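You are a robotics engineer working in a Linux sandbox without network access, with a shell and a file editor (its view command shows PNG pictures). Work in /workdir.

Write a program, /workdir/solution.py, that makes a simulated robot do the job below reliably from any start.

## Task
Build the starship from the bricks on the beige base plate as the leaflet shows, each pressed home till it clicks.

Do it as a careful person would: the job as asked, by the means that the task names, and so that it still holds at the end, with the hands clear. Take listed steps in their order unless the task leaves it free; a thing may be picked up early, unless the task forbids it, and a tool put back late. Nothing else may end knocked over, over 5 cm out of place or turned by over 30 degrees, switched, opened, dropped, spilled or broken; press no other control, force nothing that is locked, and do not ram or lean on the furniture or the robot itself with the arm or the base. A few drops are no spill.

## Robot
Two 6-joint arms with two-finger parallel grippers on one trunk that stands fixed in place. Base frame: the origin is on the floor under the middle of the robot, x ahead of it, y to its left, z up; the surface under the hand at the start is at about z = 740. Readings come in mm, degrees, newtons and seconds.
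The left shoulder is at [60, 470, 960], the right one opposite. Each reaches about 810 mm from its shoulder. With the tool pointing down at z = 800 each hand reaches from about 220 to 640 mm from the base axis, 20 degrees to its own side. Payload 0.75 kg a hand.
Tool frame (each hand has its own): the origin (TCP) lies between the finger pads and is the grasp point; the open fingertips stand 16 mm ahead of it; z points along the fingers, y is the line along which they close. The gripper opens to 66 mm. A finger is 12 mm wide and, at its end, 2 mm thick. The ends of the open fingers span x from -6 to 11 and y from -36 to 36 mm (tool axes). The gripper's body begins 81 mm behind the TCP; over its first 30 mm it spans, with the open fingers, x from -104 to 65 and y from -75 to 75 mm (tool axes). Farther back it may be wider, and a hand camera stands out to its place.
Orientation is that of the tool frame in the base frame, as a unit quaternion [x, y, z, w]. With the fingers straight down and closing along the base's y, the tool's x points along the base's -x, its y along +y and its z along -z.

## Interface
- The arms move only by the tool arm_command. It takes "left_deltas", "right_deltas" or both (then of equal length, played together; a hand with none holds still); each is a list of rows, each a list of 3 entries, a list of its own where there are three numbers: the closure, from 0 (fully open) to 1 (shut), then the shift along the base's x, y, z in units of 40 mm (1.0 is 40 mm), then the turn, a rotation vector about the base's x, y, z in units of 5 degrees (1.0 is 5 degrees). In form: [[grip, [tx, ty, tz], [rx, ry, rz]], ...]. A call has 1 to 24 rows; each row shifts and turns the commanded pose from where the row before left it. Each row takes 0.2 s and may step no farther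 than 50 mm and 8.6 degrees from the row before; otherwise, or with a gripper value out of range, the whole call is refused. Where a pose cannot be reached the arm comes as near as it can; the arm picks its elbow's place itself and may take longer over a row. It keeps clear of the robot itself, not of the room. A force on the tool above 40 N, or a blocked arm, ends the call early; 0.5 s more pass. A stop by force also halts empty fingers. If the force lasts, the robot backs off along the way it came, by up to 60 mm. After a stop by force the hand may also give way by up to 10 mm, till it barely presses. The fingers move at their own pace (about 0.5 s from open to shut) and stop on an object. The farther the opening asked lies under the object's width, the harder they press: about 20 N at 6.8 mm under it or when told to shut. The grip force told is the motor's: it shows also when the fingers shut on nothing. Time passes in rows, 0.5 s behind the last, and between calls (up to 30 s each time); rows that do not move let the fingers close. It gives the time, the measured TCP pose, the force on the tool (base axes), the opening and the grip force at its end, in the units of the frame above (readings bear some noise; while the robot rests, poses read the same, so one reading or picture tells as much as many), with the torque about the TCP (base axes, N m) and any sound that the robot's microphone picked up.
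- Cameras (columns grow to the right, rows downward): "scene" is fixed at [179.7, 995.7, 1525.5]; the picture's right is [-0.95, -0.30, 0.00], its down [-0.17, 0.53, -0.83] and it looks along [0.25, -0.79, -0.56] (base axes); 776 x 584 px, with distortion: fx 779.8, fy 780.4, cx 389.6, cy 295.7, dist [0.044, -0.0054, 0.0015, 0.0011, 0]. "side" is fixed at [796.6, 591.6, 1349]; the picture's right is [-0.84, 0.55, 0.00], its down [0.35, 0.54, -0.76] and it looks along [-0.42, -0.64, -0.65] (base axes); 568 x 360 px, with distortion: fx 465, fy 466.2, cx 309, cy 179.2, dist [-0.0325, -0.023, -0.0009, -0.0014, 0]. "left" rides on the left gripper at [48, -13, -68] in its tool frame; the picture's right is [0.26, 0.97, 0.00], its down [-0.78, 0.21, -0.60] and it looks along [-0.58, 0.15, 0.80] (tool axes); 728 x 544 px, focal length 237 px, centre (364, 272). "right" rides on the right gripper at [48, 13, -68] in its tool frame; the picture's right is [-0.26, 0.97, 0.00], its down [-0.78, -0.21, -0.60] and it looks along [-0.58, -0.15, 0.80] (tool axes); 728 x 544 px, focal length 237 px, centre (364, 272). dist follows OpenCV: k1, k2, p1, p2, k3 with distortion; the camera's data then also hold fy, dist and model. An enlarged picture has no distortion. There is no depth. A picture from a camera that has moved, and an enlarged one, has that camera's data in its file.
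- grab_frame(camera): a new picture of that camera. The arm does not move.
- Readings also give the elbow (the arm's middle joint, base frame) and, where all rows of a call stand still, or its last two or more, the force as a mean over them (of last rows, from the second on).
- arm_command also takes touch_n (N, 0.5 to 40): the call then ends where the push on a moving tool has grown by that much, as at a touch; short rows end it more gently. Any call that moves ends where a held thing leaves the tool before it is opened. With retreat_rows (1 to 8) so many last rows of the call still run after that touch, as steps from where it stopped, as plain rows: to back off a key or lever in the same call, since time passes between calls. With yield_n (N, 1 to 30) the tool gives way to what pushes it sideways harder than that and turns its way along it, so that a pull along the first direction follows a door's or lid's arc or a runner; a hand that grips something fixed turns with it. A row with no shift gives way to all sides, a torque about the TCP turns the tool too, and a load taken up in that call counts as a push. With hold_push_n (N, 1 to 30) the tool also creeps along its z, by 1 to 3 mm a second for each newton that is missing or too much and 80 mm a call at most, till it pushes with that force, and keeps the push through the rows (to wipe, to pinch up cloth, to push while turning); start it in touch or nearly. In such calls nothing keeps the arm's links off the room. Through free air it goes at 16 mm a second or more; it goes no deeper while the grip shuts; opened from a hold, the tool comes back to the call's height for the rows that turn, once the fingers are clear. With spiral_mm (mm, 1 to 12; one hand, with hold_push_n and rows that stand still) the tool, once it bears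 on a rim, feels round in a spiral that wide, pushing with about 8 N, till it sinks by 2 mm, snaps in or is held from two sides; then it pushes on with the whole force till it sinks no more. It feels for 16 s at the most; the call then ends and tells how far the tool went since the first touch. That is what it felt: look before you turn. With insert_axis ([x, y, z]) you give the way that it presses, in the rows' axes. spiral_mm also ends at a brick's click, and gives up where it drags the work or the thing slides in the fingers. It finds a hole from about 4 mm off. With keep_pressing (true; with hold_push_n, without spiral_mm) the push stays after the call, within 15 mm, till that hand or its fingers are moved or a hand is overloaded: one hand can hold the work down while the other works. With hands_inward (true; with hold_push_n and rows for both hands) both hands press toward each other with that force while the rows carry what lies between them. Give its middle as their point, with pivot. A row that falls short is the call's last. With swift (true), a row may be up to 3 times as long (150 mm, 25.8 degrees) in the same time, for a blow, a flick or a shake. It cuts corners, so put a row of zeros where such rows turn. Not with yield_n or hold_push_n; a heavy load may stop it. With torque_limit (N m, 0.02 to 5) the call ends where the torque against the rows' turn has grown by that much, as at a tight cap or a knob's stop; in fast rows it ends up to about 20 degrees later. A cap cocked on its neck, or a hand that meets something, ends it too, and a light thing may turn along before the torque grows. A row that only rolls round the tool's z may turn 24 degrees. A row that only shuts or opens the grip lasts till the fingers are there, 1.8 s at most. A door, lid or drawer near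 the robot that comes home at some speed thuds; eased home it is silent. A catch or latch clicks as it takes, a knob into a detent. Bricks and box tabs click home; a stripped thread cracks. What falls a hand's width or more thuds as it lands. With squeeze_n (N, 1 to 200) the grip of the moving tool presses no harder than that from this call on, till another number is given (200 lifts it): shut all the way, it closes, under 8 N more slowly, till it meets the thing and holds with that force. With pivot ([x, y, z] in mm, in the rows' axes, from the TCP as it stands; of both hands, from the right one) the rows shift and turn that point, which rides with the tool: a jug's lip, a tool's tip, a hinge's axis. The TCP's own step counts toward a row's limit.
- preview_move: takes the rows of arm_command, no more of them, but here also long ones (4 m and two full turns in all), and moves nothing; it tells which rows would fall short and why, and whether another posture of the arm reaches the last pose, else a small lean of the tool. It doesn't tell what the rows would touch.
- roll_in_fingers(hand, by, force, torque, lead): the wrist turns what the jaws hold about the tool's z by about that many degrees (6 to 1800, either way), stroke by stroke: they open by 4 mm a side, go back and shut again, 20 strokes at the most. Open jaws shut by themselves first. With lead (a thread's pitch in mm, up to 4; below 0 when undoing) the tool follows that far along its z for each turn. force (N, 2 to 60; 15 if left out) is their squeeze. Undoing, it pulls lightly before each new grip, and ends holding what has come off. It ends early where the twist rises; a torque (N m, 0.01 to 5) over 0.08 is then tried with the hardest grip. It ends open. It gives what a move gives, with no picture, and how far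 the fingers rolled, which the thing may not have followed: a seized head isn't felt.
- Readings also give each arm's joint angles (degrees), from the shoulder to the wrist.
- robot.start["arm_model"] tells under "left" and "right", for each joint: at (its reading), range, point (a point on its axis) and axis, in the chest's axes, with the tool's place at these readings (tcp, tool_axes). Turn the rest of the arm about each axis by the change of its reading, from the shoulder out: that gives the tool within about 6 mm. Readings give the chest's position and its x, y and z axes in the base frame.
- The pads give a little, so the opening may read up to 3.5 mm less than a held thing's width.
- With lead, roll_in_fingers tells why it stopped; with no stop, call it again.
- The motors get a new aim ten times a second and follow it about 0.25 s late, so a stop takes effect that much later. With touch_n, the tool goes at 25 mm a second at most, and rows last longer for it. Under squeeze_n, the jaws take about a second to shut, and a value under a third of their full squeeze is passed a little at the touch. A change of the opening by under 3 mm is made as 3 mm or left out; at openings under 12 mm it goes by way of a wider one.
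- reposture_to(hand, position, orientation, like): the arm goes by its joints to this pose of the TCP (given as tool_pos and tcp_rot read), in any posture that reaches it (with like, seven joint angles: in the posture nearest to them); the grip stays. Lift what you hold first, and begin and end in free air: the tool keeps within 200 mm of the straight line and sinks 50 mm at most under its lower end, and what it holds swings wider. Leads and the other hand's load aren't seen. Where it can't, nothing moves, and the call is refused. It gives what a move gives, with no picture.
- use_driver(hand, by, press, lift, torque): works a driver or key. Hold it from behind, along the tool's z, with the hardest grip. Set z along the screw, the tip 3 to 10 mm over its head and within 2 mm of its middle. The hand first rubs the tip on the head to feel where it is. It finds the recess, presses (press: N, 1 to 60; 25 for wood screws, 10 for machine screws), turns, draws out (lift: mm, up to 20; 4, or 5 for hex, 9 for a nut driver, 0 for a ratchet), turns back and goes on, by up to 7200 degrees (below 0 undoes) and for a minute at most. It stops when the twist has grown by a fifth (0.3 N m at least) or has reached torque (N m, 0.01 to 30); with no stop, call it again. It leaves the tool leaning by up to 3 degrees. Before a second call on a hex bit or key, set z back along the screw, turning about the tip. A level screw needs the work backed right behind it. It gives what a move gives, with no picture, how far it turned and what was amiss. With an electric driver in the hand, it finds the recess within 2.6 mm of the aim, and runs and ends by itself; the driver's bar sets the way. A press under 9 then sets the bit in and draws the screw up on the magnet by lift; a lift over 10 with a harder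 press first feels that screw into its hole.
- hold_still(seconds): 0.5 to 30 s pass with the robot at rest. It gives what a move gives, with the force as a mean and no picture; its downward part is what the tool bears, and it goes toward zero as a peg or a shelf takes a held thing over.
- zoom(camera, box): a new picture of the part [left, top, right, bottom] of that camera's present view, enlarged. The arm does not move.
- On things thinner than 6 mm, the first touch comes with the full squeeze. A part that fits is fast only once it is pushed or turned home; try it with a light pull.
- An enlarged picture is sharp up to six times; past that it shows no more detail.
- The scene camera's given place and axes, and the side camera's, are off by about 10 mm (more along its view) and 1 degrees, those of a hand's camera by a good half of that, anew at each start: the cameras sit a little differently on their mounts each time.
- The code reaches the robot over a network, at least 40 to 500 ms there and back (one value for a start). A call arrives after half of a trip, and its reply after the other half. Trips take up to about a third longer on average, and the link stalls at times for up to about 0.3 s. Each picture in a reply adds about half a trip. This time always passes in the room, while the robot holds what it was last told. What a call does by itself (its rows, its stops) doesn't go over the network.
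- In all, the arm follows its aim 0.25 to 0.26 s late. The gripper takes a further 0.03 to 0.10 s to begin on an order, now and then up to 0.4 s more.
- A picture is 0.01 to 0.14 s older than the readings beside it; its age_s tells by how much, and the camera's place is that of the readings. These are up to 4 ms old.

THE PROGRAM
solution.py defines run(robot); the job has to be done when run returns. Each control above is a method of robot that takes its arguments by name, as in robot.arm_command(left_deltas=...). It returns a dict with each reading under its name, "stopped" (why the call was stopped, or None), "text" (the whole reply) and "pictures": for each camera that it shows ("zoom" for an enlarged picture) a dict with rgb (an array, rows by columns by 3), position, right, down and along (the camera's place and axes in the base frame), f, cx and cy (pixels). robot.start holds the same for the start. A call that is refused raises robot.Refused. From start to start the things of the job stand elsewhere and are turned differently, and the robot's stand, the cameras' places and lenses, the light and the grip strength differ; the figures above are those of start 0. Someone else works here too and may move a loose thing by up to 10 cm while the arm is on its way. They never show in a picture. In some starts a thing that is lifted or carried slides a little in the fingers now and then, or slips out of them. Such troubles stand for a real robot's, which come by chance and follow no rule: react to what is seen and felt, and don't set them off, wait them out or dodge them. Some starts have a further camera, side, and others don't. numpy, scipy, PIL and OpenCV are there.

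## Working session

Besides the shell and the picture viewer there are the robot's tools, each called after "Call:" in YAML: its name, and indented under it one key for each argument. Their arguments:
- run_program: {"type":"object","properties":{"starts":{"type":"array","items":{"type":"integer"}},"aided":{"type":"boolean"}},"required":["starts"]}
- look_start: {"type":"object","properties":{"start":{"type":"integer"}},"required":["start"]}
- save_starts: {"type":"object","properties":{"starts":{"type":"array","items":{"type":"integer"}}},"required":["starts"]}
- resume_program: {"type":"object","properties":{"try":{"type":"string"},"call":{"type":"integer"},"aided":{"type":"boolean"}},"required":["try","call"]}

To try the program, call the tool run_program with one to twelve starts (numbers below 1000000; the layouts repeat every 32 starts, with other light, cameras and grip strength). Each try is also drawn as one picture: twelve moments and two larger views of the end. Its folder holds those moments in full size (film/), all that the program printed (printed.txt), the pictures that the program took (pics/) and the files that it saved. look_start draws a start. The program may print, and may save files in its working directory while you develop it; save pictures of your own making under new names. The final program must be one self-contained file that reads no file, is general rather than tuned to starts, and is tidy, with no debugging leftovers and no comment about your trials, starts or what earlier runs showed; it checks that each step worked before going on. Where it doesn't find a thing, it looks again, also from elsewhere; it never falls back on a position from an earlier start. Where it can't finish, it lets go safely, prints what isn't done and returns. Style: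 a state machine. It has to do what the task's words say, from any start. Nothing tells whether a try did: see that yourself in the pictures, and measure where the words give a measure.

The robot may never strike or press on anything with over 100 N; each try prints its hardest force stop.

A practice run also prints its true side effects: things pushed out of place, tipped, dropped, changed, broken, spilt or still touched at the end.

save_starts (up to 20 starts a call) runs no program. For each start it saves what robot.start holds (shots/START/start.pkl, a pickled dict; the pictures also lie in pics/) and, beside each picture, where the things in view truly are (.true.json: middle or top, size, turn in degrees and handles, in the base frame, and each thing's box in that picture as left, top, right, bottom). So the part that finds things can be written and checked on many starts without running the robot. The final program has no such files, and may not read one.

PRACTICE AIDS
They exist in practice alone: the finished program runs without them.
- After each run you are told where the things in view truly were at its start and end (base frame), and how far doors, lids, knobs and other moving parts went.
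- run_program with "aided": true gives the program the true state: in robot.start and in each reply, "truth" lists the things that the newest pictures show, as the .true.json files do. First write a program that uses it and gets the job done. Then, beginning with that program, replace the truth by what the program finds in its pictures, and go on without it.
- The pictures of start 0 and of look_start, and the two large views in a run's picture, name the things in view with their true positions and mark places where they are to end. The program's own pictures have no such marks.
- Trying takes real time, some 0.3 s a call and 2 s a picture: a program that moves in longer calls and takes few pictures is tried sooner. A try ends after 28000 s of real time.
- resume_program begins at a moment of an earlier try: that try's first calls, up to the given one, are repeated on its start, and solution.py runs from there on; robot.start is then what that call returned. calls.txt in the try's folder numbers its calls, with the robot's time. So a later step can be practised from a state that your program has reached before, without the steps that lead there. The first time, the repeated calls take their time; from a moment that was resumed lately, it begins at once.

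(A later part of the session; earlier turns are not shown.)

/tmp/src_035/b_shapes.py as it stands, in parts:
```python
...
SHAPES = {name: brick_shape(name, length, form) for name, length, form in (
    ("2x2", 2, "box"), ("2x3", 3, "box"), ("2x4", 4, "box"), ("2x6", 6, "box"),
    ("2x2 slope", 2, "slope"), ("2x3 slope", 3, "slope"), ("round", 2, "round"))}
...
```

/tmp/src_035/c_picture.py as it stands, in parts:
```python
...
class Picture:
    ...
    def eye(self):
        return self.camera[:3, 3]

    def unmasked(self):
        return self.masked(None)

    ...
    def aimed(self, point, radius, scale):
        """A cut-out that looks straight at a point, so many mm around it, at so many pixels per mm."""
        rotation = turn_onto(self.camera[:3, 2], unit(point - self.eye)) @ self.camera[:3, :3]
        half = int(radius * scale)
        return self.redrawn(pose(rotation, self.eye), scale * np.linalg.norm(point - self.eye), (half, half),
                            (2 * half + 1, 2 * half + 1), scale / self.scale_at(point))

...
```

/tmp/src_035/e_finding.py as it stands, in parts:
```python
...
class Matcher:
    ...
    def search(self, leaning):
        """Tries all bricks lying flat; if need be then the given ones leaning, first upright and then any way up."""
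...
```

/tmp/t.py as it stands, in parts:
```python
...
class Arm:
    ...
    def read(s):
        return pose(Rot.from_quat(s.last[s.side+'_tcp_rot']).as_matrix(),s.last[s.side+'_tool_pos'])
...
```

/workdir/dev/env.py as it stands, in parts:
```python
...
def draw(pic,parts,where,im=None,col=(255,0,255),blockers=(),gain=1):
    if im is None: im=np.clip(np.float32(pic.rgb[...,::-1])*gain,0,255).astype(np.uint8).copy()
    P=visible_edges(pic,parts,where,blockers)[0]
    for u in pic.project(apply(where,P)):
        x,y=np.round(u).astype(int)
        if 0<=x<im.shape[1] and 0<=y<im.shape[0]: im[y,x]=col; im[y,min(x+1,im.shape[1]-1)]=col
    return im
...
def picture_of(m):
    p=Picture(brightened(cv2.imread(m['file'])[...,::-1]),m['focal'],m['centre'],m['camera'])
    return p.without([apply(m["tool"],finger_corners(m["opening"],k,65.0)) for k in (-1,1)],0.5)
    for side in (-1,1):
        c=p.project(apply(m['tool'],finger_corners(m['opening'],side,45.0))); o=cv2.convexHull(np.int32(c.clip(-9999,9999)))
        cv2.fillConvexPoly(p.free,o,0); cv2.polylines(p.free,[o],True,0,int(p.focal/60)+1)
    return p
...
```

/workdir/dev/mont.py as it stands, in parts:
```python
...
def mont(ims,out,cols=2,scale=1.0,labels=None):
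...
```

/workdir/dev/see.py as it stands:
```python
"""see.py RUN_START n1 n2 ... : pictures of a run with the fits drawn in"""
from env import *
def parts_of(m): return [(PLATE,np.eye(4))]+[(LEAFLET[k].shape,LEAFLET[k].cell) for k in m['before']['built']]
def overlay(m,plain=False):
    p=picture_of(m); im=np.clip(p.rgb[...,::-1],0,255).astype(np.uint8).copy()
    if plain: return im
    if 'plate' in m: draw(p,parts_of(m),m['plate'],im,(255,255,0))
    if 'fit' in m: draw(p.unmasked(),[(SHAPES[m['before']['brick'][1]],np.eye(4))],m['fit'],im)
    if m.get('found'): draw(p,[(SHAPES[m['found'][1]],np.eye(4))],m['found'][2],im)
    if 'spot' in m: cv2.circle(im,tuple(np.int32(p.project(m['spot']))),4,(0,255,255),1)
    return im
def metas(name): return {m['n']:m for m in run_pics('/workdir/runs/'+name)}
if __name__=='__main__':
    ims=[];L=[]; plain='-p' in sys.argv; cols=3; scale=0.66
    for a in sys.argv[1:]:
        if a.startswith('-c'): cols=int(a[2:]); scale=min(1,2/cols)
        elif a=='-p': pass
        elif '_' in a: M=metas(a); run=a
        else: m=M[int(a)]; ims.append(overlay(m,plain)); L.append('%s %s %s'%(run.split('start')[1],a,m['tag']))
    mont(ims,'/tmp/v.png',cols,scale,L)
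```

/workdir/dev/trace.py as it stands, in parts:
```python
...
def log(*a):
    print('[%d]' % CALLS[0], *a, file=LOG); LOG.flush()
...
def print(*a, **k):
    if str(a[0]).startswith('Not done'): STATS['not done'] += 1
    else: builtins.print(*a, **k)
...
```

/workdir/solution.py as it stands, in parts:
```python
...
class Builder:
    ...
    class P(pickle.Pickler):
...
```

```bash
cd /workdir; awk -F'[][]' '$2>=769 && $2<=1130' runs/035_start68/log.txt | grep -v "travel miss\|slide meant\|settle" | cut -c1-170 | head -190
```

```text
[769]    id 769 [461. 196. 754.] black round 0.84 [ 0.7 -0.4 -1. ] down [-0. -0. -1.] 1.4s
[769] GRASP t=1089 black round for 9 at [462. 196. 754.]: left cost 6.1 tilt 9 heading -22 twist 0 opening 24 corr [ 0.5 -0.1 -1. ]
[777]    close 6 15.3 7.2 t=1099.6 width 15.8 axis [ 1.  -0.3  0. ]
[778]    close 200 14.6 24.1 t=1101.1 width 15.8 axis [ 1.  -0.3  0. ]
[780]    hold True 0.87 [ 0.8  0.1 -0.1 -0.  -0.6  0.3] y 0.08 w 14.6 24.1
[780] APPROACH t=1103 cost 5.8
[780]    corners [(1, 1), (-1, 1)] tilt 9 heading -11 bearing -52 J [55. 57. 51. -8. 63. 43.] away [-0.  1.]
[783]    approach out [2.62 5.29] h 25.09 rot [-8.8  6.7  0.1]  b 0.87 pl 0.85 0.87 [-0.1 -0.  -0.1 -0. ] Fz 2.6
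[783] LAND t=1106 
[787]    land     out [1.09 1.60] h -0.16 rot [-9.   7.2  0.1]  b 0.87 pl 0.84 0.85 [0.2 0.  0.  0.2] Fz 3.5
[790]    hook     out [0.37 0.57] h -0.26 rot [-9.4  7.7  0.5]  b 0.87 pl 0.83 0.86 [-0.6 -0.5 -0.1 -0.2] Fz 3.4
[793]    hook     out [-0.12 0.52] h -0.17 rot [-9.7  8.4  0.8]  b 0.87 pl 0.83 0.86 [-2.2 -1.6 -0.2 -0.1] Fz 5.3
[796]    level    out [0.23 1.45] h 1.46 rot [-0.3  0.9  1. ] mid h 1.56 mis 1.04 b 0.87 pl 0.80 0.86 [-3.2 -2.5  0.  -1. ] Fz 5.5
[796] LIFT_OFF t=1121 
[798]    TUG False pl 0.82 0.87 [ 0.  -1.   0.2 -0.3] z 13.1
[798]    setting_down 14.9 [420.  50. 770.] tilt 5 heading -45
[798] APPROACH t=1123 cost 7.1
[798]    corners [(1, 1), (-1, 1)] tilt 9 heading -13 bearing -52 J [55. 59. 46. -8. 65. 41.] away [-0.  1.]
[801]    hold True 0.82 [ 0.   0.   0.  -0.2  1.4 -0.1] y 0.10 w 14.6 24.0
[801]    approach out [3.00 -0.39] h 25.22 rot [-7.8  6.4  0.5]  b 0.82 pl 0.85 0.87 [ 0.2  0.3 -0.  -0. ] Fz 2.1
[801] LAND t=1127 
[805]    land     out [-0.12 1.57] h 0.31 rot [-9.1  7.2  0.1]  b 0.82 pl 0.83 0.84 [-0.3 -0.   0.1  0.1] Fz 1.7
[808]    hook     out [-0.11 0.57] h -0.11 rot [-9.4  8.   0.1]  b 0.82 pl 0.83 0.84 [-1.4 -0.6 -0.   0.1] Fz 4.1
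[811]    hook     out [0.00 0.59] h -0.11 rot [-9.6  8.5 -0.2]  b 0.82 pl 0.83 0.85 [-1.9 -0.8  0.1  0.1] Fz 4.7
[814]    level    out [-0.02 1.51] h 1.35 rot [-0.1  0.6  0.7] mid h 1.42 mis 1.17 b 0.82 pl 0.80 0.86 [-2.2 -1.8 -0.3 -0.5] Fz 4.3
[814] LIFT_OFF t=1140 
[816]    TUG False pl 0.82 0.87 [ 0.  -0.3  0.2 -0. ] z 12.9
[816]    setting_down 15.0 [383.  27. 770.] tilt 10 heading -45
[816] APPROACH t=1143 cost 7.7
[816]    corners [(1, 1), (-1, 1)] tilt 10 heading -13 bearing -52 J [55. 60. 45. -9. 64. 41.] away [-0.  1.]
[819]    approach out [3.44 3.02] h 26.39 rot [-9.  -6.6 -0.1]  b 0.82 pl 0.81 0.85 [ 0.1  0.4 -0.3 -0.1] Fz 2.7
[819] LAND t=1146 
[823]    land     out [2.70 2.14] h -0.14 rot [-8.6 -6.8 -0.1]  b 0.82 pl 0.77 0.84 [ 0.1 -0.   0.1  0. ] Fz 2.6
[826]    hook     out [1.51 0.98] h -0.37 rot [-8.6 -7.1  0.3]  b 0.82 pl 0.77 0.83 [-1.2  0.1 -0.1 -0.2] Fz 5.4
[829]    hold True 0.80 [-0.1  0.   0.1 -0.6  1.2  0.3] y 0.15 w 14.6 24.6
[829]    hook     out [-0.16 -0.59] h -0.00 rot [-7.6 -8.2  0.5]  b 0.80 pl 0.77 0.84 [ 0.  -0.4  0.2 -0.1] Fz 3.4
[832]    level    out [0.68 0.26] h 3.31 rot [-1.1  0.5 -0.2] mid h 3.35 mis 1.69 b 0.80 pl 0.80 0.85 [ 1.6 -1.5  0.   0.4] Fz 0.5
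[832] LIFT_OFF t=1161 
[834]    TUG False pl 0.81 0.87 [ 0.1  0.3 -0.1 -0. ] z 12.9
[834]    setting_down 13.8 [383.  27. 770.] tilt 10 heading -45
[834] APPROACH t=1163 cost 7.4
[834]    corners [(1, 1), (-1, 1)] tilt 12 heading -13 bearing -52 J [55. 59. 48. -9. 62. 42.] away [-0.  1.]
[837]    approach out [3.40 1.95] h 28.70 rot [-9.1 -6.5  0. ]  b 0.80 pl 0.82 0.86 [ 0.2  0.1 -0.1 -0. ] Fz 1.8
[837] LAND t=1167 
[841]    land     out [2.39 1.07] h -0.30 rot [-8.8 -6.9  0. ]  b 0.80 pl 0.78 0.83 [-0.1 -0.2  0.2 -0. ] Fz 2.6
[844]    hook     out [-0.17 -0.58] h 0.26 rot [-8.7 -7.2  0.7]  b 0.80 pl 0.78 0.84 [ 0.4 -0.2 -0.4  0. ] Fz 4.0
[847]    level    out [0.54 0.51] h 3.19 rot [-1.1  0.5  0.2] mid h 3.25 mis 1.28 b 0.80 pl 0.79 0.87 [ 2.9 -2.1  0.3 -0.2] Fz 2.8
[847] LIFT_OFF t=1178 
[849]    TUG False pl 0.81 0.86 [-0.1 -0.   0.1 -0. ] z 10.6
[849]    setting_down 13.2 [383.  15. 770.] tilt 10 heading -45
[849] APPROACH t=1181 cost 8.2
[849]    corners [(1, 1), (-1, 1)] tilt 12 heading -13 bearing -52 J [55. 60. 45. -9. 63. 42.] away [-0.  1.]
[852]    approach out [-0.11 1.60] h 25.53 rot [-9.   7.1 -0.1]  b 0.80 pl 0.85 0.86 [ 0.2  0.2 -0.   0. ] Fz 1.8
[852] LAND t=1184 
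[856]    land     out [0.58 0.66] h 0.60 rot [-9.2  7.2 -0.1]  b 0.80 pl 0.83 0.84 [0.2 0.2 0.1 0.1] Fz 2.1
[859]    hook     out [-0.06 0.46] h 0.05 rot [-9.3  7.7 -0.1]  b 0.80 pl 0.84 0.85 [-0.8 -0.7 -0.1 -0.1] Fz 2.0
[862]    level    out [0.21 1.56] h 1.30 rot [-0.3  0.4  0.4] mid h 1.37 mis 1.29 b 0.80 pl 0.79 0.85 [-1.7 -1.7 -0.  -0.4] Fz 3.0
[862] LIFT_OFF t=1195 
[864]    TUG False pl 0.81 0.86 [-0.  -0.3  0.1 -0.1] z 13.0
[864]    setting_down 13.2 [383.  15. 770.] tilt 10 heading -45
[864] APPROACH t=1198 cost 8.9
[864]    corners [(1, 1), (-1, 1)] tilt 12 heading -13 bearing -52 J [55. 61. 43. -9. 64. 41.] away [-0.  1.]
[867]    approach out [1.84 1.94] h 25.14 rot [-9.   6.8 -0.1]  b 0.80 pl 0.85 0.87 [ 0.   0.5 -0.   0.1] Fz 1.1
[867] LAND t=1201 
[871]    land     out [-1.03 0.64] h 5.06 rot [-9.2  7.6  0. ]  b 0.80 pl 0.82 0.84 [ 0.  -0.1  0.1 -0. ] Fz 1.8
[871] LIFT_OFF t=1206 
[873]    TUG False pl 0.84 0.86 [ 0.1 -0.  -0.2  0. ] z 13.9
[873]    setting_down 14.0 [383.  15. 770.] tilt 10 heading -45
[873] APPROACH t=1208 cost 8.8
[873]    corners [(1, 1), (-1, 1)] tilt 12 heading -13 bearing -52 J [55. 61. 44. -9. 64. 41.] away [-0.  1.]
[873] REGRIP t=1208 
[873] SET_DOWN t=1208 
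[873]    setting_down 20.9 [431.  39. 770.] tilt 10 heading -45
[878]    id 878 [431.  40. 754.] black round 0.76 [ 0.2  0.2 -0.7] down [-0. -0. -1.] 1.2s
[878] CHOOSE t=1219 built 12, loose 7 drift [ 15.5 -11.7  -2.2]
[878] INSPECT t=1219 black round for 9 at [431.  41. 754.]: left cost 12.8 tilt 20 heading -45 twist 0 opening 24
[880]    id 880 [431.  41. 754.] black round 0.80 [ 0.6 -0.5 -1.1] down [-0.  0. -1.] 1.3s
[880] GRASP t=1225 black round for 9 at [431.  40. 754.]: left cost 12.8 tilt 19 heading -45 twist 0 opening 24 corr [ 0.6 -0.4 -1.1]
[887]    close 6 15.3 6.5 t=1234.7 width 15.8 axis [ 1.  -0.3  0. ]
[888]    close 200 14.6 26.9 t=1235.7 width 15.8 axis [ 1.  -0.3  0. ]
[890]    hold True 0.88 [-0.6  0.2 -0.1 -0.2  0.3  0.3] y 0.16 w 14.6 26.5
[890]    setting_down 25.2 [430.  40. 771.] tilt 14 heading -59
[890] APPROACH t=1237 cost 11.7
[890]    corners [(-1, 1), (1, 1)] tilt 20 heading -14 bearing -52 J [ 57.  56.  56. -18.  52.  48.] away [-0.  1.]
[893]    approach out [1.20 3.26] h 23.46 rot [-8.7 -7.3  0.1]  b 0.88 pl 0.84 0.87 [ 0.3  0.3 -0.1 -0. ] Fz 1.0
[893] LAND t=1242 
[897]    land     out [2.17 1.70] h 0.31 rot [-9.2 -6.7  0.1]  b 0.88 pl 0.79 0.83 [-0.2  0.  -0.1  0. ] Fz 2.4
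[900]    hook     out [1.14 0.19] h -0.36 rot [-9.2 -6.8  0.7]  b 0.88 pl 0.79 0.83 [-0.7 -0.1 -0.2 -0.1] Fz 4.8
[903]    hook     out [0.56 0.20] h -0.37 rot [-9.  -6.9  0.9]  b 0.88 pl 0.79 0.83 [-0.1  0.   0.3  0. ] Fz 4.7
[906]    level    out [1.69 1.01] h 1.14 rot [-0.4  0.5  0.1] mid h 1.13 mis 1.92 b 0.88 pl 0.81 0.83 [ 0.9 -1.5  0.2 -0.1] Fz 0.8
[906] LIFT_OFF t=1257 
[908]    TUG False pl 0.82 0.86 [ 0.  -0.2 -0.   0. ] z 11.4
[908]    setting_down 25.3 [442.  40. 771.] tilt 14 heading -30
[908] APPROACH t=1260 cost 11.7
[908]    corners [(-1, 1)] tilt 20 heading -14 bearing -52 J [ 57.  56.  55. -18.  52.  48.] away [-0.  1.]
[911]    approach out [1.79 1.20] h 27.51 rot [-9.2 -6.8  0.1]  b 0.88 pl 0.85 0.87 [ 0.1  0.5 -0.2 -0. ] Fz 1.6
[911] LAND t=1263 
[915]    land     out [1.48 2.76] h -0.49 rot [-9.  -6.8 -0.2]  b 0.88 pl 0.80 0.84 [ 0.8 -1.  -0.1  0.1] Fz 4.0
[918]    hook     out [0.25 0.35] h -0.44 rot [-9.  -6.8 -0. ]  b 0.88 pl 0.79 0.80 [ 0.3 -0.6 -0.2 -0.2] Fz 6.0
[921]    level    out [0.35 0.89] h 1.03 rot [-0.5  0.5 -0.3] mid h 1.04 mis 0.91 b 0.88 pl 0.82 0.83 [ 1.3 -1.4  0.3  0.1] Fz 1.1
[922]    push 15 F [1.3, -1.2, 13.2]
[924]    press    out [0.26 1.07] h 0.98 rot [-0.5  0.5 -0.2] mid h 0.97 mis 1.11 b 0.88 pl 0.82 0.84 [ 0.2 -0.  -0.3 -0. ] Fz 13.2
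[925]    push 21 F [5.4, -7.3, 18.1]
[927]    hold True 0.79 [ -0.5  -0.1  -1.   -0.8 -10.2   1.8] y 0.11 w 14.6 26.9
[927]    press    out [0.07 1.44] h -0.34 rot [-10.5   1.9  -1.6]  b 0.79 pl 0.82 0.85 [0.1 0.3 0.2 0. ] Fz 18.1
[928]    push 2 F [-0.9, 0.9, 1.4]
[928] RELEASE t=1280 
[929]    DRAG 15.3 6.5 [-18.9  14.9   0.3   0.    0.    2.5]
[933]    verify   out [-0.35 -0.48] h 0.10 rot [ 3.5 -1.1 -0.6] mid h -0.11 mis 0.46 b 0.79 pl 0.86 0.89 [-0.6 -3.6  0.1  0.1] Fz -2.6
[935]    find_plate True [ 0.   0.   0.2  0.2 -0.   0.1]
[935]    verify   out [-0.17 0.18] h 1.34 rot [0.7 0.1 0.3] mid h 1.27 mis 0.20 b 0.79 pl 0.86 0.89 [-0.6 -3.6  0.1  0.1] Fz -1.8
[936]    id 936 [424.  -5. 767.] black round 0.74 [-5.3 -0.3 -1.4] down [-0.  0. -1.] 1.4s
[936] CHOOSE t=1291 built 12, loose 7 drift [4.2 0.  0.2]
[936] INSPECT t=1291 black round for 9 at [419.  -5. 768.]: right cost 7.1 tilt 5 heading 14 twist 0 opening 24
[940]    id 940 [419.  -5. 768.] black round 0.84 [ 0.5 -0.6 -1.8] down [-0.  0. -1.] 1.6s
[940] GRASP t=1305 black round for 9 at [418.  -5. 768.]: right cost 6.9 tilt 5 heading 16 twist 0 opening 24 corr [ 0.9  0.  -1.8]
[952]    close 6 15.3 6.7 t=1319.5 width 15.8 axis [-0.3  1.   0. ]
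[953]    close 200 14.6 27.3 t=1320.5 width 15.8 axis [-0.3  1.   0. ]
[953]    PRY
[954]    push 8 F [-0.7, -0.5, 7.3]
[956]    push 0 F [1.5, 0.5, -1.3]
[956]    pried F [1.5, 0.5, -1.3] w 14.6
[958]    TUG False pl 0.81 0.87 [-1.4 -0.8 -0.4 -0.7] z 15.4
[960]    hold True 0.80 [ 0.9 -0.  -0.7 -0.1  0.1  0.1] y -0.03 w 14.6 26.9
[960] APPROACH t=1328 cost 4.9
[960]    corners [(-1, 1), (-1, -1)] tilt 5 heading 17 bearing 46 J [46. 46. 72. -0. 58. 38.] away [-1.  0.]
[963]    approach out [1.36 2.88] h 23.99 rot [-8.9 -6.9 -0.1]  b 0.80 pl 0.80 0.85 [ 0.1  0.2 -0.1  0.1] Fz 2.0
[963] LAND t=1331 
[967]    land     out [1.11 1.36] h -0.33 rot [-9.2 -6.4  0.1]  b 0.80 pl 0.73 0.83 [ 0.2  0.1 -0.   0. ] Fz 0.8
[970]    hook     out [0.70 1.45] h -0.40 rot [-9.3 -6.2 -1.3]  b 0.80 pl 0.73 0.83 [-1.4 -1.1 -0.   1.2] Fz 5.5
[973]    hook     out [0.64 0.62] h -0.18 rot [-9.7 -6.2 -2.4]  b 0.80 pl 0.72 0.83 [-0.9 -1.5 -0.   0.7] Fz 4.4
[976]    level    out [1.24 1.73] h 1.29 rot [ 0.4 -1.2 -1.2] mid h 1.36 mis 1.98 b 0.80 pl 0.78 0.84 [-3.3  0.9  0.1  1.2] Fz -0.9
[976] LIFT_OFF t=1346 
[978]    TUG False pl 0.82 0.87 [-0.  -0.2 -0.1  0.1] z 13.7
[978] APPROACH t=1348 cost 4.6
[978]    corners [(-1, 1), (-1, -1)] tilt 5 heading 20 bearing 45 J [45. 47. 71. -0. 58. 34.] away [-1.  0.]
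[981]    approach out [2.57 2.15] h 25.44 rot [-9.  -6.9 -0.1]  b 0.80 pl 0.80 0.85 [-0.1  0.3 -0.1  0. ] Fz 1.4
[981] LAND t=1351 
[985]    land     out [1.56 1.13] h -0.31 rot [-9.1 -6.5 -0. ]  b 0.80 pl 0.73 0.83 [ 0.2 -0.3  0.1  0. ] Fz 2.4
[988]    hook     out [0.77 0.89] h -0.30 rot [-9.1 -6.3 -0.7]  b 0.80 pl 0.73 0.83 [-0.4 -1.  -0.2  0.4] Fz 4.7
[991]    hook     out [0.53 0.93] h -0.28 rot [-9.1 -6.5 -1.4]  b 0.80 pl 0.73 0.84 [-1.7 -0.1 -0.1  0.7] Fz 6.0
[994]    hook     out [0.40 0.08] h -0.20 rot [-9.3 -6.5 -2.1]  b 0.80 pl 0.72 0.83 [-0.9 -0.7  0.   0.5] Fz 6.6
[997]    level    out [1.30 0.09] h 1.09 rot [ 0.1 -1.3 -1.3] mid h 1.19 mis 1.29 b 0.80 pl 0.78 0.85 [-3.3  1.4  0.1  1.3] Fz -2.1
[997] LIFT_OFF t=1369 
[999]    TUG False pl 0.82 0.86 [ 0.3 -0.4 -0.2  0. ] z 15.8
[999] APPROACH t=1371 cost 4.4
[999]    corners [(-1, -1), (-1, 1)] tilt 5 heading 23 bearing 45 J [45. 47. 70.  0. 58. 31.] away [-1.  0.]
[1002]    approach out [0.78 1.78] h 26.79 rot [-9.  -7.2 -0.3]  b 0.80 pl 0.79 0.84 [-0.2  0.3  0.   0. ] Fz 2.7
[1002] LAND t=1374 
[1006]    land     out [1.07 2.45] h -0.31 rot [-9.1 -6.2 -0. ]  b 0.80 pl 0.73 0.83 [0.2 0.  0.1 0. ] Fz 1.8
[1009]    hook     out [0.81 0.22] h -0.18 rot [-9.3 -5.7 -0.6]  b 0.80 pl 0.72 0.83 [-1.2 -0.2 -0.1  0.5] Fz 6.9
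[1012]    hook     out [0.71 0.22] h -0.19 rot [-9.2 -6.2 -1.3]  b 0.80 pl 0.73 0.83 [-1.8 -0.3 -0.1  0.7] Fz 5.4
[1015]    hook     out [0.50 0.10] h -0.19 rot [-9.1 -6.2 -1.9]  b 0.80 pl 0.72 0.83 [-1.2 -0.2  0.1  0.5] Fz 5.5
[1018]    level    out [1.51 0.14] h 1.09 rot [ 0.2 -1.  -1. ] mid h 1.16 mis 1.49 b 0.80 pl 0.79 0.85 [-3.7  1.2 -0.3  1.3] Fz 6.7
[1018] LIFT_OFF t=1393 
[1020]    TUG False pl 0.81 0.86 [0.2 0.2 0.  0. ] z 13.4
[1020] APPROACH t=1395 cost 4.2
[1020]    corners [(-1, 1), (-1, -1)] tilt 5 heading 26 bearing 44 J [44. 49. 67.  1. 60. 27.] away [-1.  0.]
[1023]    approach out [2.97 0.28] h 26.70 rot [ 8.9 -6.9  0.6]  b 0.80 pl 0.83 0.85 [-0.   0.1  0.2 -0. ] Fz 1.9
[1023] LAND t=1398 
[1027]    land     out [3.13 0.74] h -0.44 rot [ 9.1 -6.9  0.1]  b 0.80 pl 0.80 0.84 [-0.6 -0.6  0.1  0. ] Fz 3.5
[1030]    hook     out [0.85 -0.30] h -0.29 rot [ 9.7 -8.2 -0.7]  b 0.80 pl 0.81 0.84 [-2.4 -0.6  0.   0.9] Fz 4.2
[1033]    hook     out [1.42 -0.02] h -0.31 rot [ 9.9 -8.7 -0.9]  b 0.80 pl 0.82 0.85 [-1.7 -1.2 -0.   0.3] Fz 6.6
[1036]    hook     out [0.69 0.03] h -0.31 rot [10.2 -9.4 -1.6]  b 0.80 pl 0.81 0.84 [-2.  -0.8 -0.1  0.8] Fz 4.5
[1039]    level    out [1.41 0.38] h 1.21 rot [ 0.1 -0.7 -0.9] mid h 1.28 mis 1.24 b 0.80 pl 0.78 0.84 [-4.1 -2.1 -0.2  0.7] Fz 6.7
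[1039] LIFT_OFF t=1417 
[1041]    TUG False pl 0.82 0.86 [-0.   0.1  0.1  0. ] z 10.8
[1041] APPROACH t=1419 cost 4.1
[1041]    corners [(-1, 1), (-1, -1)] tilt 5 heading 29 bearing 44 J [44. 51. 62.  1. 62. 24.] away [-1.  0.]
[1044]    approach out [1.72 1.52] h 26.06 rot [-9.  -7.1  0.2]  b 0.80 pl 0.80 0.85 [0.1 0.2 0.1 0. ] Fz 2.1
[1044] LAND t=1422 
[1048]    land     out [1.21 1.54] h -0.37 rot [-9.2 -6.3  0. ]  b 0.80 pl 0.72 0.83 [-0.  -0.1 -0.1 -0. ] Fz 3.1
[1051]    hook     out [0.63 1.16] h -0.39 rot [-8.8 -6.6 -1.1]  b 0.80 pl 0.72 0.82 [-1.9 -0.  -0.   0.9] Fz 5.3
[1054]    hook     out [0.50 1.43] h -0.48 rot [-8.7 -6.6 -1.8]  b 0.80 pl 0.73 0.83 [-1.  -0.5 -0.1  0.4] Fz 5.1
[1057]    hook     out [0.28 1.16] h -0.39 rot [-8.7 -6.9 -2.5]  b 0.80 pl 0.72 0.82 [-1.6  0.1  0.2  0.4] Fz 4.7
[1060]    hook     out [0.14 0.79] h -0.32 rot [-8.5 -6.8 -3.2]  b 0.80 pl 0.73 0.86 [-1.6 -0.1  0.1  0.6] Fz 6.2
[1063]    level    out [1.17 1.46] h 1.22 rot [ 0.1 -1.1 -1.1] mid h 1.30 mis 1.75 b 0.80 pl 0.78 0.86 [-2.9  0.5 -0.3  1.2] Fz 6.4
[1063] LIFT_OFF t=1443 
[1065]    TUG False pl 0.82 0.87 [-0.1  0.  -0.  -0.1] z 14.2
[1065] APPROACH t=1446 cost 4.2
[1065]    corners [(-1, -1), (-1, 1)] tilt 5 heading 32 bearing 44 J [43. 53. 59.  1. 63. 19.] away [-1.  0.]
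[1068]    approach out [2.16 1.78] h 25.13 rot [ 9. -7. -0.]  b 0.80 pl 0.83 0.85 [ 0.1  0.3  0.2 -0. ] Fz 1.4
[1068] LAND t=1449 
[1072]    land     out [2.35 0.65] h -0.42 rot [ 9.  -6.9  0. ]  b 0.80 pl 0.81 0.84 [-0.6 -0.6  0.1  0.1] Fz 4.3
[1075]    hook     out [0.77 -0.33] h -0.31 rot [ 9.3 -7.9 -0.4]  b 0.80 pl 0.81 0.84 [-1.6 -0.8 -0.2  0.4] Fz 6.0
[1078]    hook     out [0.64 -0.33] h -0.32 rot [ 9.5 -8.5 -1.1]  b 0.80 pl 0.80 0.83 [-2.6 -1.5  0.1  0.8] Fz 5.1
[1081]    level    out [1.37 0.08] h 1.10 rot [ 0.2 -0.4 -1.5] mid h 1.15 mis 1.17 b 0.80 pl 0.79 0.83 [-3.2 -1.4 -0.3  1.1] Fz 5.1
[1081] LIFT_OFF t=1463 
[1083]    TUG False pl 0.82 0.86 [0.  0.  0.  0.1] z 11.9
[1083] APPROACH t=1465 cost 4.7
```

```bash
cd /workdir; cat > dev/lands.py <<'E'
"""lands.py RUNS... : per shape, lands and their outcomes; -v shape lists them"""
import sys,glob,re,collections
args=[a for a in sys.argv[1:] if not a.startswith('-')]; V=[a[2:] for a in sys.argv[1:] if a.startswith('-v')]
S=collections.defaultdict(collections.Counter)
for run in args:
  for d in sorted(glob.glob('/workdir/runs/%s*'%run)):
    try: L=open(d+'/log.txt').read().split('\n')
    except: continue
    shape=None; cur=None
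    for l in L:
        m=re.search(r'GRASP t=\d+ (?:dark )?\w+ (.*?) for',l)
        if m: shape=m.group(1)
        m=re.search(r'corners \[(.*?)\] tilt (-?\d+).*away (.*)',l)
        if m: tilt=m.group(2); away=m.group(3)
        if ' LAND t=' in l: cur=dict(n=l.split(']')[0][1:],st=[],tilt=tilt,away=away)
        m=re.search(r'(land|hook|level|press) +out \[(.*?)\] h (\S+) rot \[(.*?)\].*?pl \S+ \S+ \[(.*?)\]',l)
        if m and cur: cur['st'].append((m.group(1),m.group(2),m.group(3),m.group(4).split(),m.group(5).split()[:2]))
        m=re.search(r'\] (LIFT_OFF|RELEASE|DROPPED) t',l)
        if m and cur:
            last=cur['st'][-1][0] if cur['st'] else '-'
            S[shape][m.group(1)+(':'+last if m.group(1)=='LIFT_OFF' else '')]+=1
            if shape.replace(' ','') in V:
                h=[s for s in cur['st'] if s[0] in('land','hook')][-1:]; lv=[s for s in cur['st'] if s[0]=='level']
                print(d[-11:],cur['n'],'T'+cur['tilt'],cur['away'],'lean',h and h[0][3],'hook',h and h[0][1:3],'level',[(s[1],s[2],s[4]) for s in lv][:2],m.group(1))
            cur=None
for s,c in S.items(): print(s,dict(c))
E
python3 dev/lands.py 032 035 -vround | tr -d "'" | cut -c1-200
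```

```text
/032_start0 951 T0 [-1.  0.] lean [8.5, -6.9, 0.1] hook (-0.32 -0.16, -0.15) level [(-0.07 -0.01, 0.48, [-1.7, 1.])] RELEASE
/032_start0 1021 T4 [-0.  1.] lean [-6.5, -6.7, -0.3] hook (-0.09 -0.22, 0.23) level [(-0.17 -0.40, 0.30, [1.4, -2.3])] RELEASE
032_start21 1075 T-1 [-1.  0.] lean [9.5, -7.6, -0.] hook (-0.20 -0.19, 0.17) level [(-0.11 -0.01, 0.49, [-1.9, -1.4])] RELEASE
032_start21 1165 T0 [-0.  1.] lean [-9.2, 6.9, -0.6] hook (0.18 -0.60, -0.23) level [(0.01 0.42, 1.07, [0.1, -1.1])] RELEASE
032_start33 846 T0 [-1.  0.] lean [-10., -7.4, 2.6] hook (-0.35 -0.28, -0.17) level [(-0.03 -0.01, 0.56, [-2.4, -2.1])] RELEASE
032_start33 923 T5 [-1.  0.] lean [-9.6, -6.6, -0.9] hook (-0.40 -0.12, -0.05) level [(-0.30 0.01, 0.46, [-1.4, 1.8])] RELEASE
032_start41 882 T9 [-1.  0.] lean [-10., -6.1, 0.3] hook (-0.66 -0.18, -0.29) level [(-0.59 0.10, 0.80, [-2.7, 0.4])] RELEASE
032_start41 957 T3 [-1.  0.] lean [9.5, -7.2, 0.9] hook (-0.28 0.14, 0.68) level [(-0.24 0.21, 0.46, [-1.4, -1.3])] RELEASE
032_start43 883 T0 [-1.  0.] lean [-9.3, -6.7, 0.1] hook (-0.58 -0.30, -0.53) level [(-0.11 0.04, 0.64, [-0.9, -0.2])] RELEASE
032_start43 936 T10 [-1.  0.] lean [9.1, -7.6, 0.7] hook (-0.61 0.12, 0.20) level [(-0.50 0.27, 0.68, [-1., -0.8])] RELEASE
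032_start44 1000 T4 [-1.  0.] lean [9.6, -6.9, -0.2] hook (-0.72 -0.18, -0.39) level [(-0.56 0.12, -0.02, [-1.6, -1.4])] RELEASE
032_start44 1074 T9 [-1.  0.] lean [7.9, -6.3, -0.6] hook (-0.83 0.29, -0.50) level [(-0.21 -0.06, 0.72, [-0.6, -2.4])] RELEASE
032_start45 864 T0 [-1.  0.] lean [-9.4, -7.5, 0.4] hook (-0.51 -0.38, -0.34) level [(0.03 0.06, 0.63, [-2., -1.1])] RELEASE
032_start47 766 T3 [-1.  0.] lean [-9.5, -7.7, -0.4] hook (-0.26 -0.33, 1.13) level [(-0.22 -0.24, 0.92, [-1., -0.8])] RELEASE
032_start47 822 T15 [-1.  0.] lean [-9.3, -7.2, 0.4] hook (-0.66 -0.40, -0.44) level [(-0.54 -0.16, 0.06, [-1., -1.2])] RELEASE
032_start50 795 T10 [-1.  0.] lean [-8.9, -6.7, -0.3] hook (-0.84 -0.37, -0.44) level [(-0.63 -0.17, 0.18, [-1.2, -0.5])] RELEASE
032_start50 862 T15 [-1.  0.] lean [-10.1, -7.3, -1.2] hook (0.52 -0.10, 0.49) level [(0.08 0.53, 0.98, [-2.2, -1.6]), (-0.26 -0.10, 0.40, [0.8, 0.4])] RELEASE
032_start54 709 T0 [-0.  1.] lean [-9.4, 6.5, 0.1] hook (-0.08 -0.51, -0.33) level [(0.13 -0.12, 0.63, [0.3, -0.9])] RELEASE
032_start54 746 T20 [ 0. -1.] lean [8.7, 7.4, -1.2] hook (-0.05 -0.68, 0.20) level [(0.11 -0.54, 0.47, [-1.7, -1.2])] RELEASE
032_start58 880 T0 [-0.  1.] lean [-9.8, 8.1, 0.2] hook (-0.17 -0.22, -0.08) level [(0.06 0.12, 0.76, [-1.4, -2.3])] RELEASE
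032_start58 926 T9 [-1.  0.] lean [-9.8, -9.5, -0.5] hook (-0.15 -0.03, 0.41) level [(-0.13 0.13, 0.62, [-1.6, -1.5])] RELEASE
035_start64 894 T3 [-0.  1.] lean [-7.2, -6.9, -0.1] hook (-0.38 -0.96, -0.56) level [(-0.29 -0.79, 0.01, [0.6, -1.9])] RELEASE
035_start64 979 T5 [-0.  1.] lean [-7.8, -7.7, -0.2] hook (-0.15 -0.93, -0.62) level [(0.10 -0.93, -0.11, [0.1, -1.3])] RELEASE
035_start66 1020 T5 [-1.  0.] lean [-9.4, -7.1, 0.3] hook (-0.65 -0.15, -0.52) level [(-0.45 -0.06, -0.28, [-1.3, -0.8])] RELEASE
035_start66 1082 T20 [-0.  1.] lean [-9.9, -9., 1.9] hook (-0.45 -1.03, -0.33) level [(-0.27 -0.76, 0.64, [0.7, -1.])] RELEASE
035_start68 783 T9 [-0.  1.] lean [-9.7, 8.4, 0.8] hook (-0.12 0.52, -0.17) level [(0.23 1.45, 1.46, [-3.2, -2.5])] LIFT_OFF
035_start68 801 T9 [-0.  1.] lean [-9.6, 8.5, -0.2] hook (0.00 0.59, -0.11) level [(-0.02 1.51, 1.35, [-2.2, -1.8])] LIFT_OFF
035_start68 819 T10 [-0.  1.] lean [-7.6, -8.2, 0.5] hook (-0.16 -0.59, -0.00) level [(0.68 0.26, 3.31, [1.6, -1.5])] LIFT_OFF
035_start68 837 T12 [-0.  1.] lean [-8.7, -7.2, 0.7] hook (-0.17 -0.58, 0.26) level [(0.54 0.51, 3.19, [2.9, -2.1])] LIFT_OFF
035_start68 852 T12 [-0.  1.] lean [-9.3, 7.7, -0.1] hook (-0.06 0.46, 0.05) level [(0.21 1.56, 1.30, [-1.7, -1.7])] LIFT_OFF
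035_start68 867 T12 [-0.  1.] lean [-9.2, 7.6, 0.] hook (-1.03 0.64, 5.06) level [] LIFT_OFF
035_start68 893 T20 [-0.  1.] lean [-9., -6.9, 0.9] hook (0.56 0.20, -0.37) level [(1.69 1.01, 1.14, [0.9, -1.5])] LIFT_OFF
035_start68 911 T20 [-0.  1.] lean [-9., -6.8, -0.] hook (0.25 0.35, -0.44) level [(0.35 0.89, 1.03, [1.3, -1.4])] RELEASE
035_start68 963 T5 [-1.  0.] lean [-9.7, -6.2, -2.4] hook (0.64 0.62, -0.18) level [(1.24 1.73, 1.29, [-3.3, 0.9])] LIFT_OFF
035_start68 981 T5 [-1.  0.] lean [-9.3, -6.5, -2.1] hook (0.40 0.08, -0.20) level [(1.30 0.09, 1.09, [-3.3, 1.4])] LIFT_OFF
035_start68 1002 T5 [-1.  0.] lean [-9.1, -6.2, -1.9] hook (0.50 0.10, -0.19) level [(1.51 0.14, 1.09, [-3.7, 1.2])] LIFT_OFF
035_start68 1023 T5 [-1.  0.] lean [10.2, -9.4, -1.6] hook (0.69 0.03, -0.31) level [(1.41 0.38, 1.21, [-4.1, -2.1])] LIFT_OFF
035_start68 1044 T5 [-1.  0.] lean [-8.5, -6.8, -3.2] hook (0.14 0.79, -0.32) level [(1.17 1.46, 1.22, [-2.9, 0.5])] LIFT_OFF
035_start68 1068 T5 [-1.  0.] lean [9.5, -8.5, -1.1] hook (0.64 -0.33, -0.32) level [(1.37 0.08, 1.10, [-3.2, -1.4])] LIFT_OFF
035_start68 1106 T14 [-1.  0.] lean [8.9, -7.1, 0.1] hook (-0.71 -0.06, 0.02) level [(-0.62 0.13, 0.32, [-1.5, -0.5])] RELEASE
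035_start68 1164 T4 [-1.  0.] lean [9.5, -7.6, -0.2] hook (-0.32 -0.29, 0.85) level [(-0.23 -0.09, 0.41, [-2., -2.])] RELEASE
035_start75 827 T0 [-0.  1.] lean [-8.7, 7.4, 0.] hook (-0.06 -0.49, -0.20) level [(0.06 -0.35, 0.26, [-0.6, -2.4])] RELEASE
035_start75 880 T10 [-1.  0.] lean [9., -8.6, 0.4] hook (-0.53 0.04, -0.12) level [(0.17 0.81, 2.79, [-3.1, 0.])] LIFT_OFF
035_start75 901 T10 [-1.  0.] lean [8.8, -8.2, 0.4] hook (-0.54 0.06, -0.06) level [(0.07 0.94, 2.98, [-3.6, 0.1])] LIFT_OFF
035_start75 922 T10 [-1.  0.] lean [-7.7, -9.9, 0.8] hook (0.70 -0.29, -0.20) level [(1.60 0.37, 1.58, [-4., -1.])] LIFT_OFF
035_start75 946 T10 [-1.  0.] lean [-7., -9.8, 1.4] hook (0.78 -0.34, -0.25) level [(1.64 0.27, 1.58, [-3.2, -0.6])] LIFT_OFF
035_start75 973 T10 [-1.  0.] lean [9.1, -7.9, -0.1] hook (0.12 0.14, -0.01) level [(0.16 0.81, 3.21, [-2.1, -0.5])] LIFT_OFF
035_start75 988 T10 [-1.  0.] lean [9.2, -7.8, 0.7] hook (0.30 -0.01, -0.11) level [(1.55 0.35, 1.54, [-3.4, -0.4])] LIFT_OFF
035_start75 1021 T5 [-1.  0.] lean [-8.8, -7.2, 0.1] hook (-0.36 -0.40, -0.28) level [(-0.09 0.02, 0.48, [-1.3, -0.2])] RELEASE
035_start76 744 T1 [-1.  0.] lean [-9., -4.5, 0.1] hook (4.56 0.01, -0.39) level [] LIFT_OFF
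035_start76 753 T2 [-1.  0.] lean [9.6, -7.9, -0.] hook (-0.51 -0.29, -0.45) level [(-0.56 -0.06, -0.08, [-0.6, -0.7])] RELEASE
035_start76 800 T20 [-1.  0.] lean [-10.2, -7.1, 1.] hook (-0.64 -0.21, 0.64) level [(1.16 0.80, 1.27, [-2.9, -2.9])] LIFT_OFF
035_start76 824 T20 [-1.  0.] lean [-9.9, -7.3, 0.6] hook (-0.58 -0.20, 0.54) level [(0.40 0.68, 1.46, [-2.2, -3.1]), (1.62 1.71, 0.88, [-1.6, -1.1])] LIFT_OFF
035_start76 865 T14 [-1.  0.] lean [9.2, -7.4, 0.2] hook (-0.74 -0.09, -0.32) level [(-0.84 0.15, -0.06, [-1.1, -1.5])] RELEASE
035_start77 982 T0 [-1.  0.] lean [8.7, -8.9, 0.1] hook (-0.81 0.22, -0.64) level [(-0.38 0.43, 0.10, [-1.7, 0.3])] RELEASE
035_start77 1069 T14 [-1.  0.] lean [-8.5, -6.5, 0.1] hook (-0.84 -0.41, -0.23) level [(-0.83 -0.21, 0.14, [-0.3, -0.9])] RELEASE
035_start79 851 T0 [-1.  0.] lean [-9.4, -7.3, 0.8] hook (-0.20 0.36, -0.54) level [(0.02 0.59, 0.93, [-1.3, -1.3]), (-0.04 0.59, 0.96, [-0.3, -0.4])] RELEASE
035_start79 896 T1 [-1.  0.] lean [-9.3, -6.4, -0.9] hook (-0.69 -0.51, -0.59) level [(-0.38 -0.28, 0.04, [-0.8, -0.5])] RELEASE
035_start79 965 T5 [-1.  0.] lean [-10.2, -7.3, -0.] hook (-0.62 0.46, -0.58) level [(-0.76 -0.19, -0.03, [-0.3, -0.5])] RELEASE
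035_start82 991 T14 [-1.  0.] lean [9.1, -6.8, -0.7] hook (-0.68 -0.07, -0.24) level [(-0.52 0.15, 0.38, [-0.4, 0.2])] RELEASE
035_start82 1049 T19 [-1.  0.] lean [-8.8, -9.9, -0.6] hook (-0.30 -0.05, -0.04) level [(-0.25 0.10, 0.25, [-1.9, -0.9])] RELEASE
035_start84 791 T0 [-1.  0.] lean [-9.2, -6.2, -0.6] hook (-0.48 -0.15, 0.14) level [(-0.29 0.05, 0.43, [-1.5, 0.9])] RELEASE
035_start84 860 T15 [-1.  0.] lean [8.7, -7.2, -0.3] hook (-0.80 0.01, -0.30) level [(-0.77 0.26, 0.01, [-1.2, -1.9])] RELEASE
035_start85 927 T0 [-1.  0.] lean [8.4, -9.2, 0.2] hook (-0.26 -0.07, -0.33) level [(-0.21 0.01, 0.23, [-1.4, -1.6])] RELEASE
035_start85 1014 T-1 [-0.  1.] lean [-7.7, 5.7, 0.4] hook (0.19 -0.25, -0.01) level [(0.39 -0.14, 0.34, [-0.3, -0.5])] RELEASE
035_start90 1009 T0 [-0.  1.] lean [-10.2, 8., 0.5] hook (-0.15 -0.59, -0.27) level [(0.00 -0.37, 0.03, [-1.4, -1.4])] RELEASE
035_start90 1055 T14 [-1.  0.] lean [-9.2, -6.7, 0.2] hook (-0.67 -0.05, -0.27) level [(-0.71 0.17, 0.23, [-1.2, -1.])] RELEASE
035_start92 781 T3 [-1.  0.] lean [-9.5, -7.3, 0.6] hook (-0.14 -0.26, -0.15) level [(-0.03 -0.13, 0.35, [-2.6, -1.4])] RELEASE
035_start92 852 T13 [-1.  0.] lean [-9.3, -8.2, -0.8] hook (-0.66 -0.34, -0.28) level [(-0.56 0.01, 0.12, [-2.1, -1.4])] RELEASE
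2x4 {RELEASE: 114, LIFT_OFF:press: 1, LIFT_OFF:level: 1, LIFT_OFF:hook: 1}
2x3 slope {RELEASE: 40, LIFT_OFF:level: 2, LIFT_OFF:hook: 3}
2x2 slope {RELEASE: 129, LIFT_OFF:level: 16, LIFT_OFF:press: 2, LIFT_OFF:hook: 5}
2x6 {RELEASE: 46}
2x2 {RELEASE: 24}
2x3 {RELEASE: 23, LIFT_OFF:level: 1}
round {RELEASE: 47, LIFT_OFF:level: 20, LIFT_OFF:land: 2}
```

```bash
cd /workdir/dev; grep -h "close 6" ../runs/03[25]*/log.txt >/dev/null; for r in ../runs/035_start{68,75,76,79,84} ; do echo $r; grep -A12 "GRASP.*round" $r/log.txt | grep "close 6\|hold" | cut -c1-120; done; cat > /tmp/rv.py <<'E'
import sys; sys.path.insert(0,'/workdir/dev')
from see import *
ims=[];L=[]
for a in sys.argv[1:]:
    if '_' in a: M=metas(a); run=a; continue
    m=M[int(a)]; p=picture_of(m).unmasked(); P=m['fit']; v=p.aimed(P[:3,3],16,11)
    im=np.clip((v.rgb[...,::-1]/255).clip(0,1)**0.7*330,0,255).astype(np.uint8).copy()
    ims.append(im.copy()); L.append(run[-2:]+' '+a+' '+m['tag'])
    ims.append(draw(v,[(SHAPES[m['before']['brick'][1]],np.eye(4))],P,im)); L.append('')
mont(ims,'/tmp/v.png',4,1,L)
E
python3 /tmp/rv.py 035_start68 780 793 796 960 997 1106 035_start75 880 1021
```

```text
../runs/035_start68
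[777]    close 6 15.3 7.2 t=1099.6 width 15.8 axis [ 1.  -0.3  0. ]
[780]    hold True 0.87 [ 0.8  0.1 -0.1 -0.  -0.6  0.3] y 0.08 w 14.6 24.1
[887]    close 6 15.3 6.5 t=1234.7 width 15.8 axis [ 1.  -0.3  0. ]
[890]    hold True 0.88 [-0.6  0.2 -0.1 -0.2  0.3  0.3] y 0.16 w 14.6 26.5
[952]    close 6 15.3 6.7 t=1319.5 width 15.8 axis [-0.3  1.   0. ]
[960]    hold True 0.80 [ 0.9 -0.  -0.7 -0.1  0.1  0.1] y -0.03 w 14.6 26.9
[1100]    close 6 15.3 6.4 t=1493.1 width 15.8 axis [0. 1. 0.]
[1103]    hold True 0.88 [ 0.7 -0.   0.6 -0.2 -1.  -0.3] y -0.04 w 14.6 24.0
[1138]    close 6 15.6 4.0 t=1541.7 width 15.8 axis [0.3 1.  0. ]
[1141]    hold True 0.89 [ 0.3 -0.1  0.2 -0.4 -0.1 -0.3] y -0.07 w 14.6 27.5
[1158]    close 6 15.0 5.6 t=1573.2 width 15.8 axis [0. 1. 0.]
[1161]    hold True 0.90 [-0.   0.  -0.6  0.3 -0.1  0.6] y 0.03 w 14.3 22.7
../runs/035_start75
[821]    close 6 15.2 7.1 t=1568.2 width 15.8 axis [1.  0.3 0. ]
[824]    hold True 0.80 [ 0.7 -0.1  0.6  0.   0.6  1. ] y -0.05 w 14.6 33.5
[834]    hold True 0.81 [-0.   0.  -0.1  0.1  1.  -0.4] y -0.02 w 14.6 33.6
[853]    close 6 15.5 7.2 t=1628.4 width 16.0 axis [0.7 0.7 0. ]
[856]    hold True 0.88 [-1.5  0.2 -0.4 -0.5  0.2 -0.3] y 0.25 w 14.9 32.9
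[874]    close 6 15.2 7.8 t=1675.9 width 15.8 axis [0.3 1.  0. ]
[877]    hold True 0.91 [ 1.  -0.   0.4 -0.1  0.  -0.9] y -0.04 w 14.6 33.0
[1015]    close 6 15.2 5.3 t=1919.3 width 15.8 axis [0. 1. 0.]
[1018]    hold True 0.91 [-1.4 -0.1 -0.3  0.6 -0.   0.6] y -0.15 w 14.3 31.4
[1031]    hold True 0.82 [ 0.2  0.2 -0.2 -1.4 -0.   0.2] y 0.07 w 14.6 32.1
../runs/035_start76
[738]    close 6 15.1 8.4 t=1235.3 width 15.8 axis [-0.3  1.   0. ]
[741]    hold True 0.72 [-0.9 -0.1 -0.2  0.2  1.3  1.2] y -0.06 w 14.6 29.0
[794]    close 6 15.1 7.8 t=1319.2 width 15.8 axis [0.3 1.  0. ]
[797]    hold True 0.77 [ 0.1  0.1 -0.1 -0.1  0.6  0.2] y 0.10 w 14.6 28.5
[859]    close 6 15.1 5.9 t=1422.6 width 15.8 axis [0. 1. 0.]
[862]    hold True 0.80 [-2.3 -0.1 -1.2  0.3 -0.2  0.3] y -0.12 w 14.3 30.0
../runs/035_start79
[845]    close 6 15.6 4.1 t=1203.1 width 15.8 axis [0.3 1.  0. ]
[848]    hold True 0.84 [-1.5 -0.1  0.2  0.2  0.7  0.7] y -0.05 w 14.6 31.6
[890]    close 6 15.3 6.7 t=1257.3 width 15.8 axis [0.3 1.  0. ]
[893]    hold True 0.58 [-0.1 -0.1  1.   0.9  1.7  0.6] y -0.06 w 14.6 33.3
[939]    close 6 15.3 6.6 t=1318.9 width 15.8 axis [ 0.5 -0.9  0. ]
[942]    hold True 0.82 [ 0.4  0.1  1.4 -0.8  1.2 -0.7] y 0.13 w 14.8 32.4
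[959]    close 6 15.1 3.8 t=1356.3 width 15.8 axis [0. 1. 0.]
[962]    hold True 0.82 [-0.8 -0.1  1.3  0.8  0.6  0.6] y -0.15 w 14.3 29.9
../runs/035_start84
[785]    close 6 15.4 6.8 t=1174.3 width 15.8 axis [-0.3  1.   0. ]
[788]    hold True 0.87 [-0.5 -0.   0.7  0.4 -0.4  0.1] y -0.04 w 14.7 26.4
[835]    close 6 15.4 6.3 t=1239.9 width 15.8 axis [ 1. -0.  0.]
[838]    hold True 0.86 [-0.7  0.2 -0.1 -0.3 -0.2  0.5] y 0.17 w 14.5 22.9
[854]    close 6 15.2 6.4 t=1277.0 width 15.8 axis [0. 1. 0.]
[857]    hold True 0.89 [-0.2 -0.1 -1.6  0.4  0.2 -0. ] y -0.14 w 14.5 24.7
```

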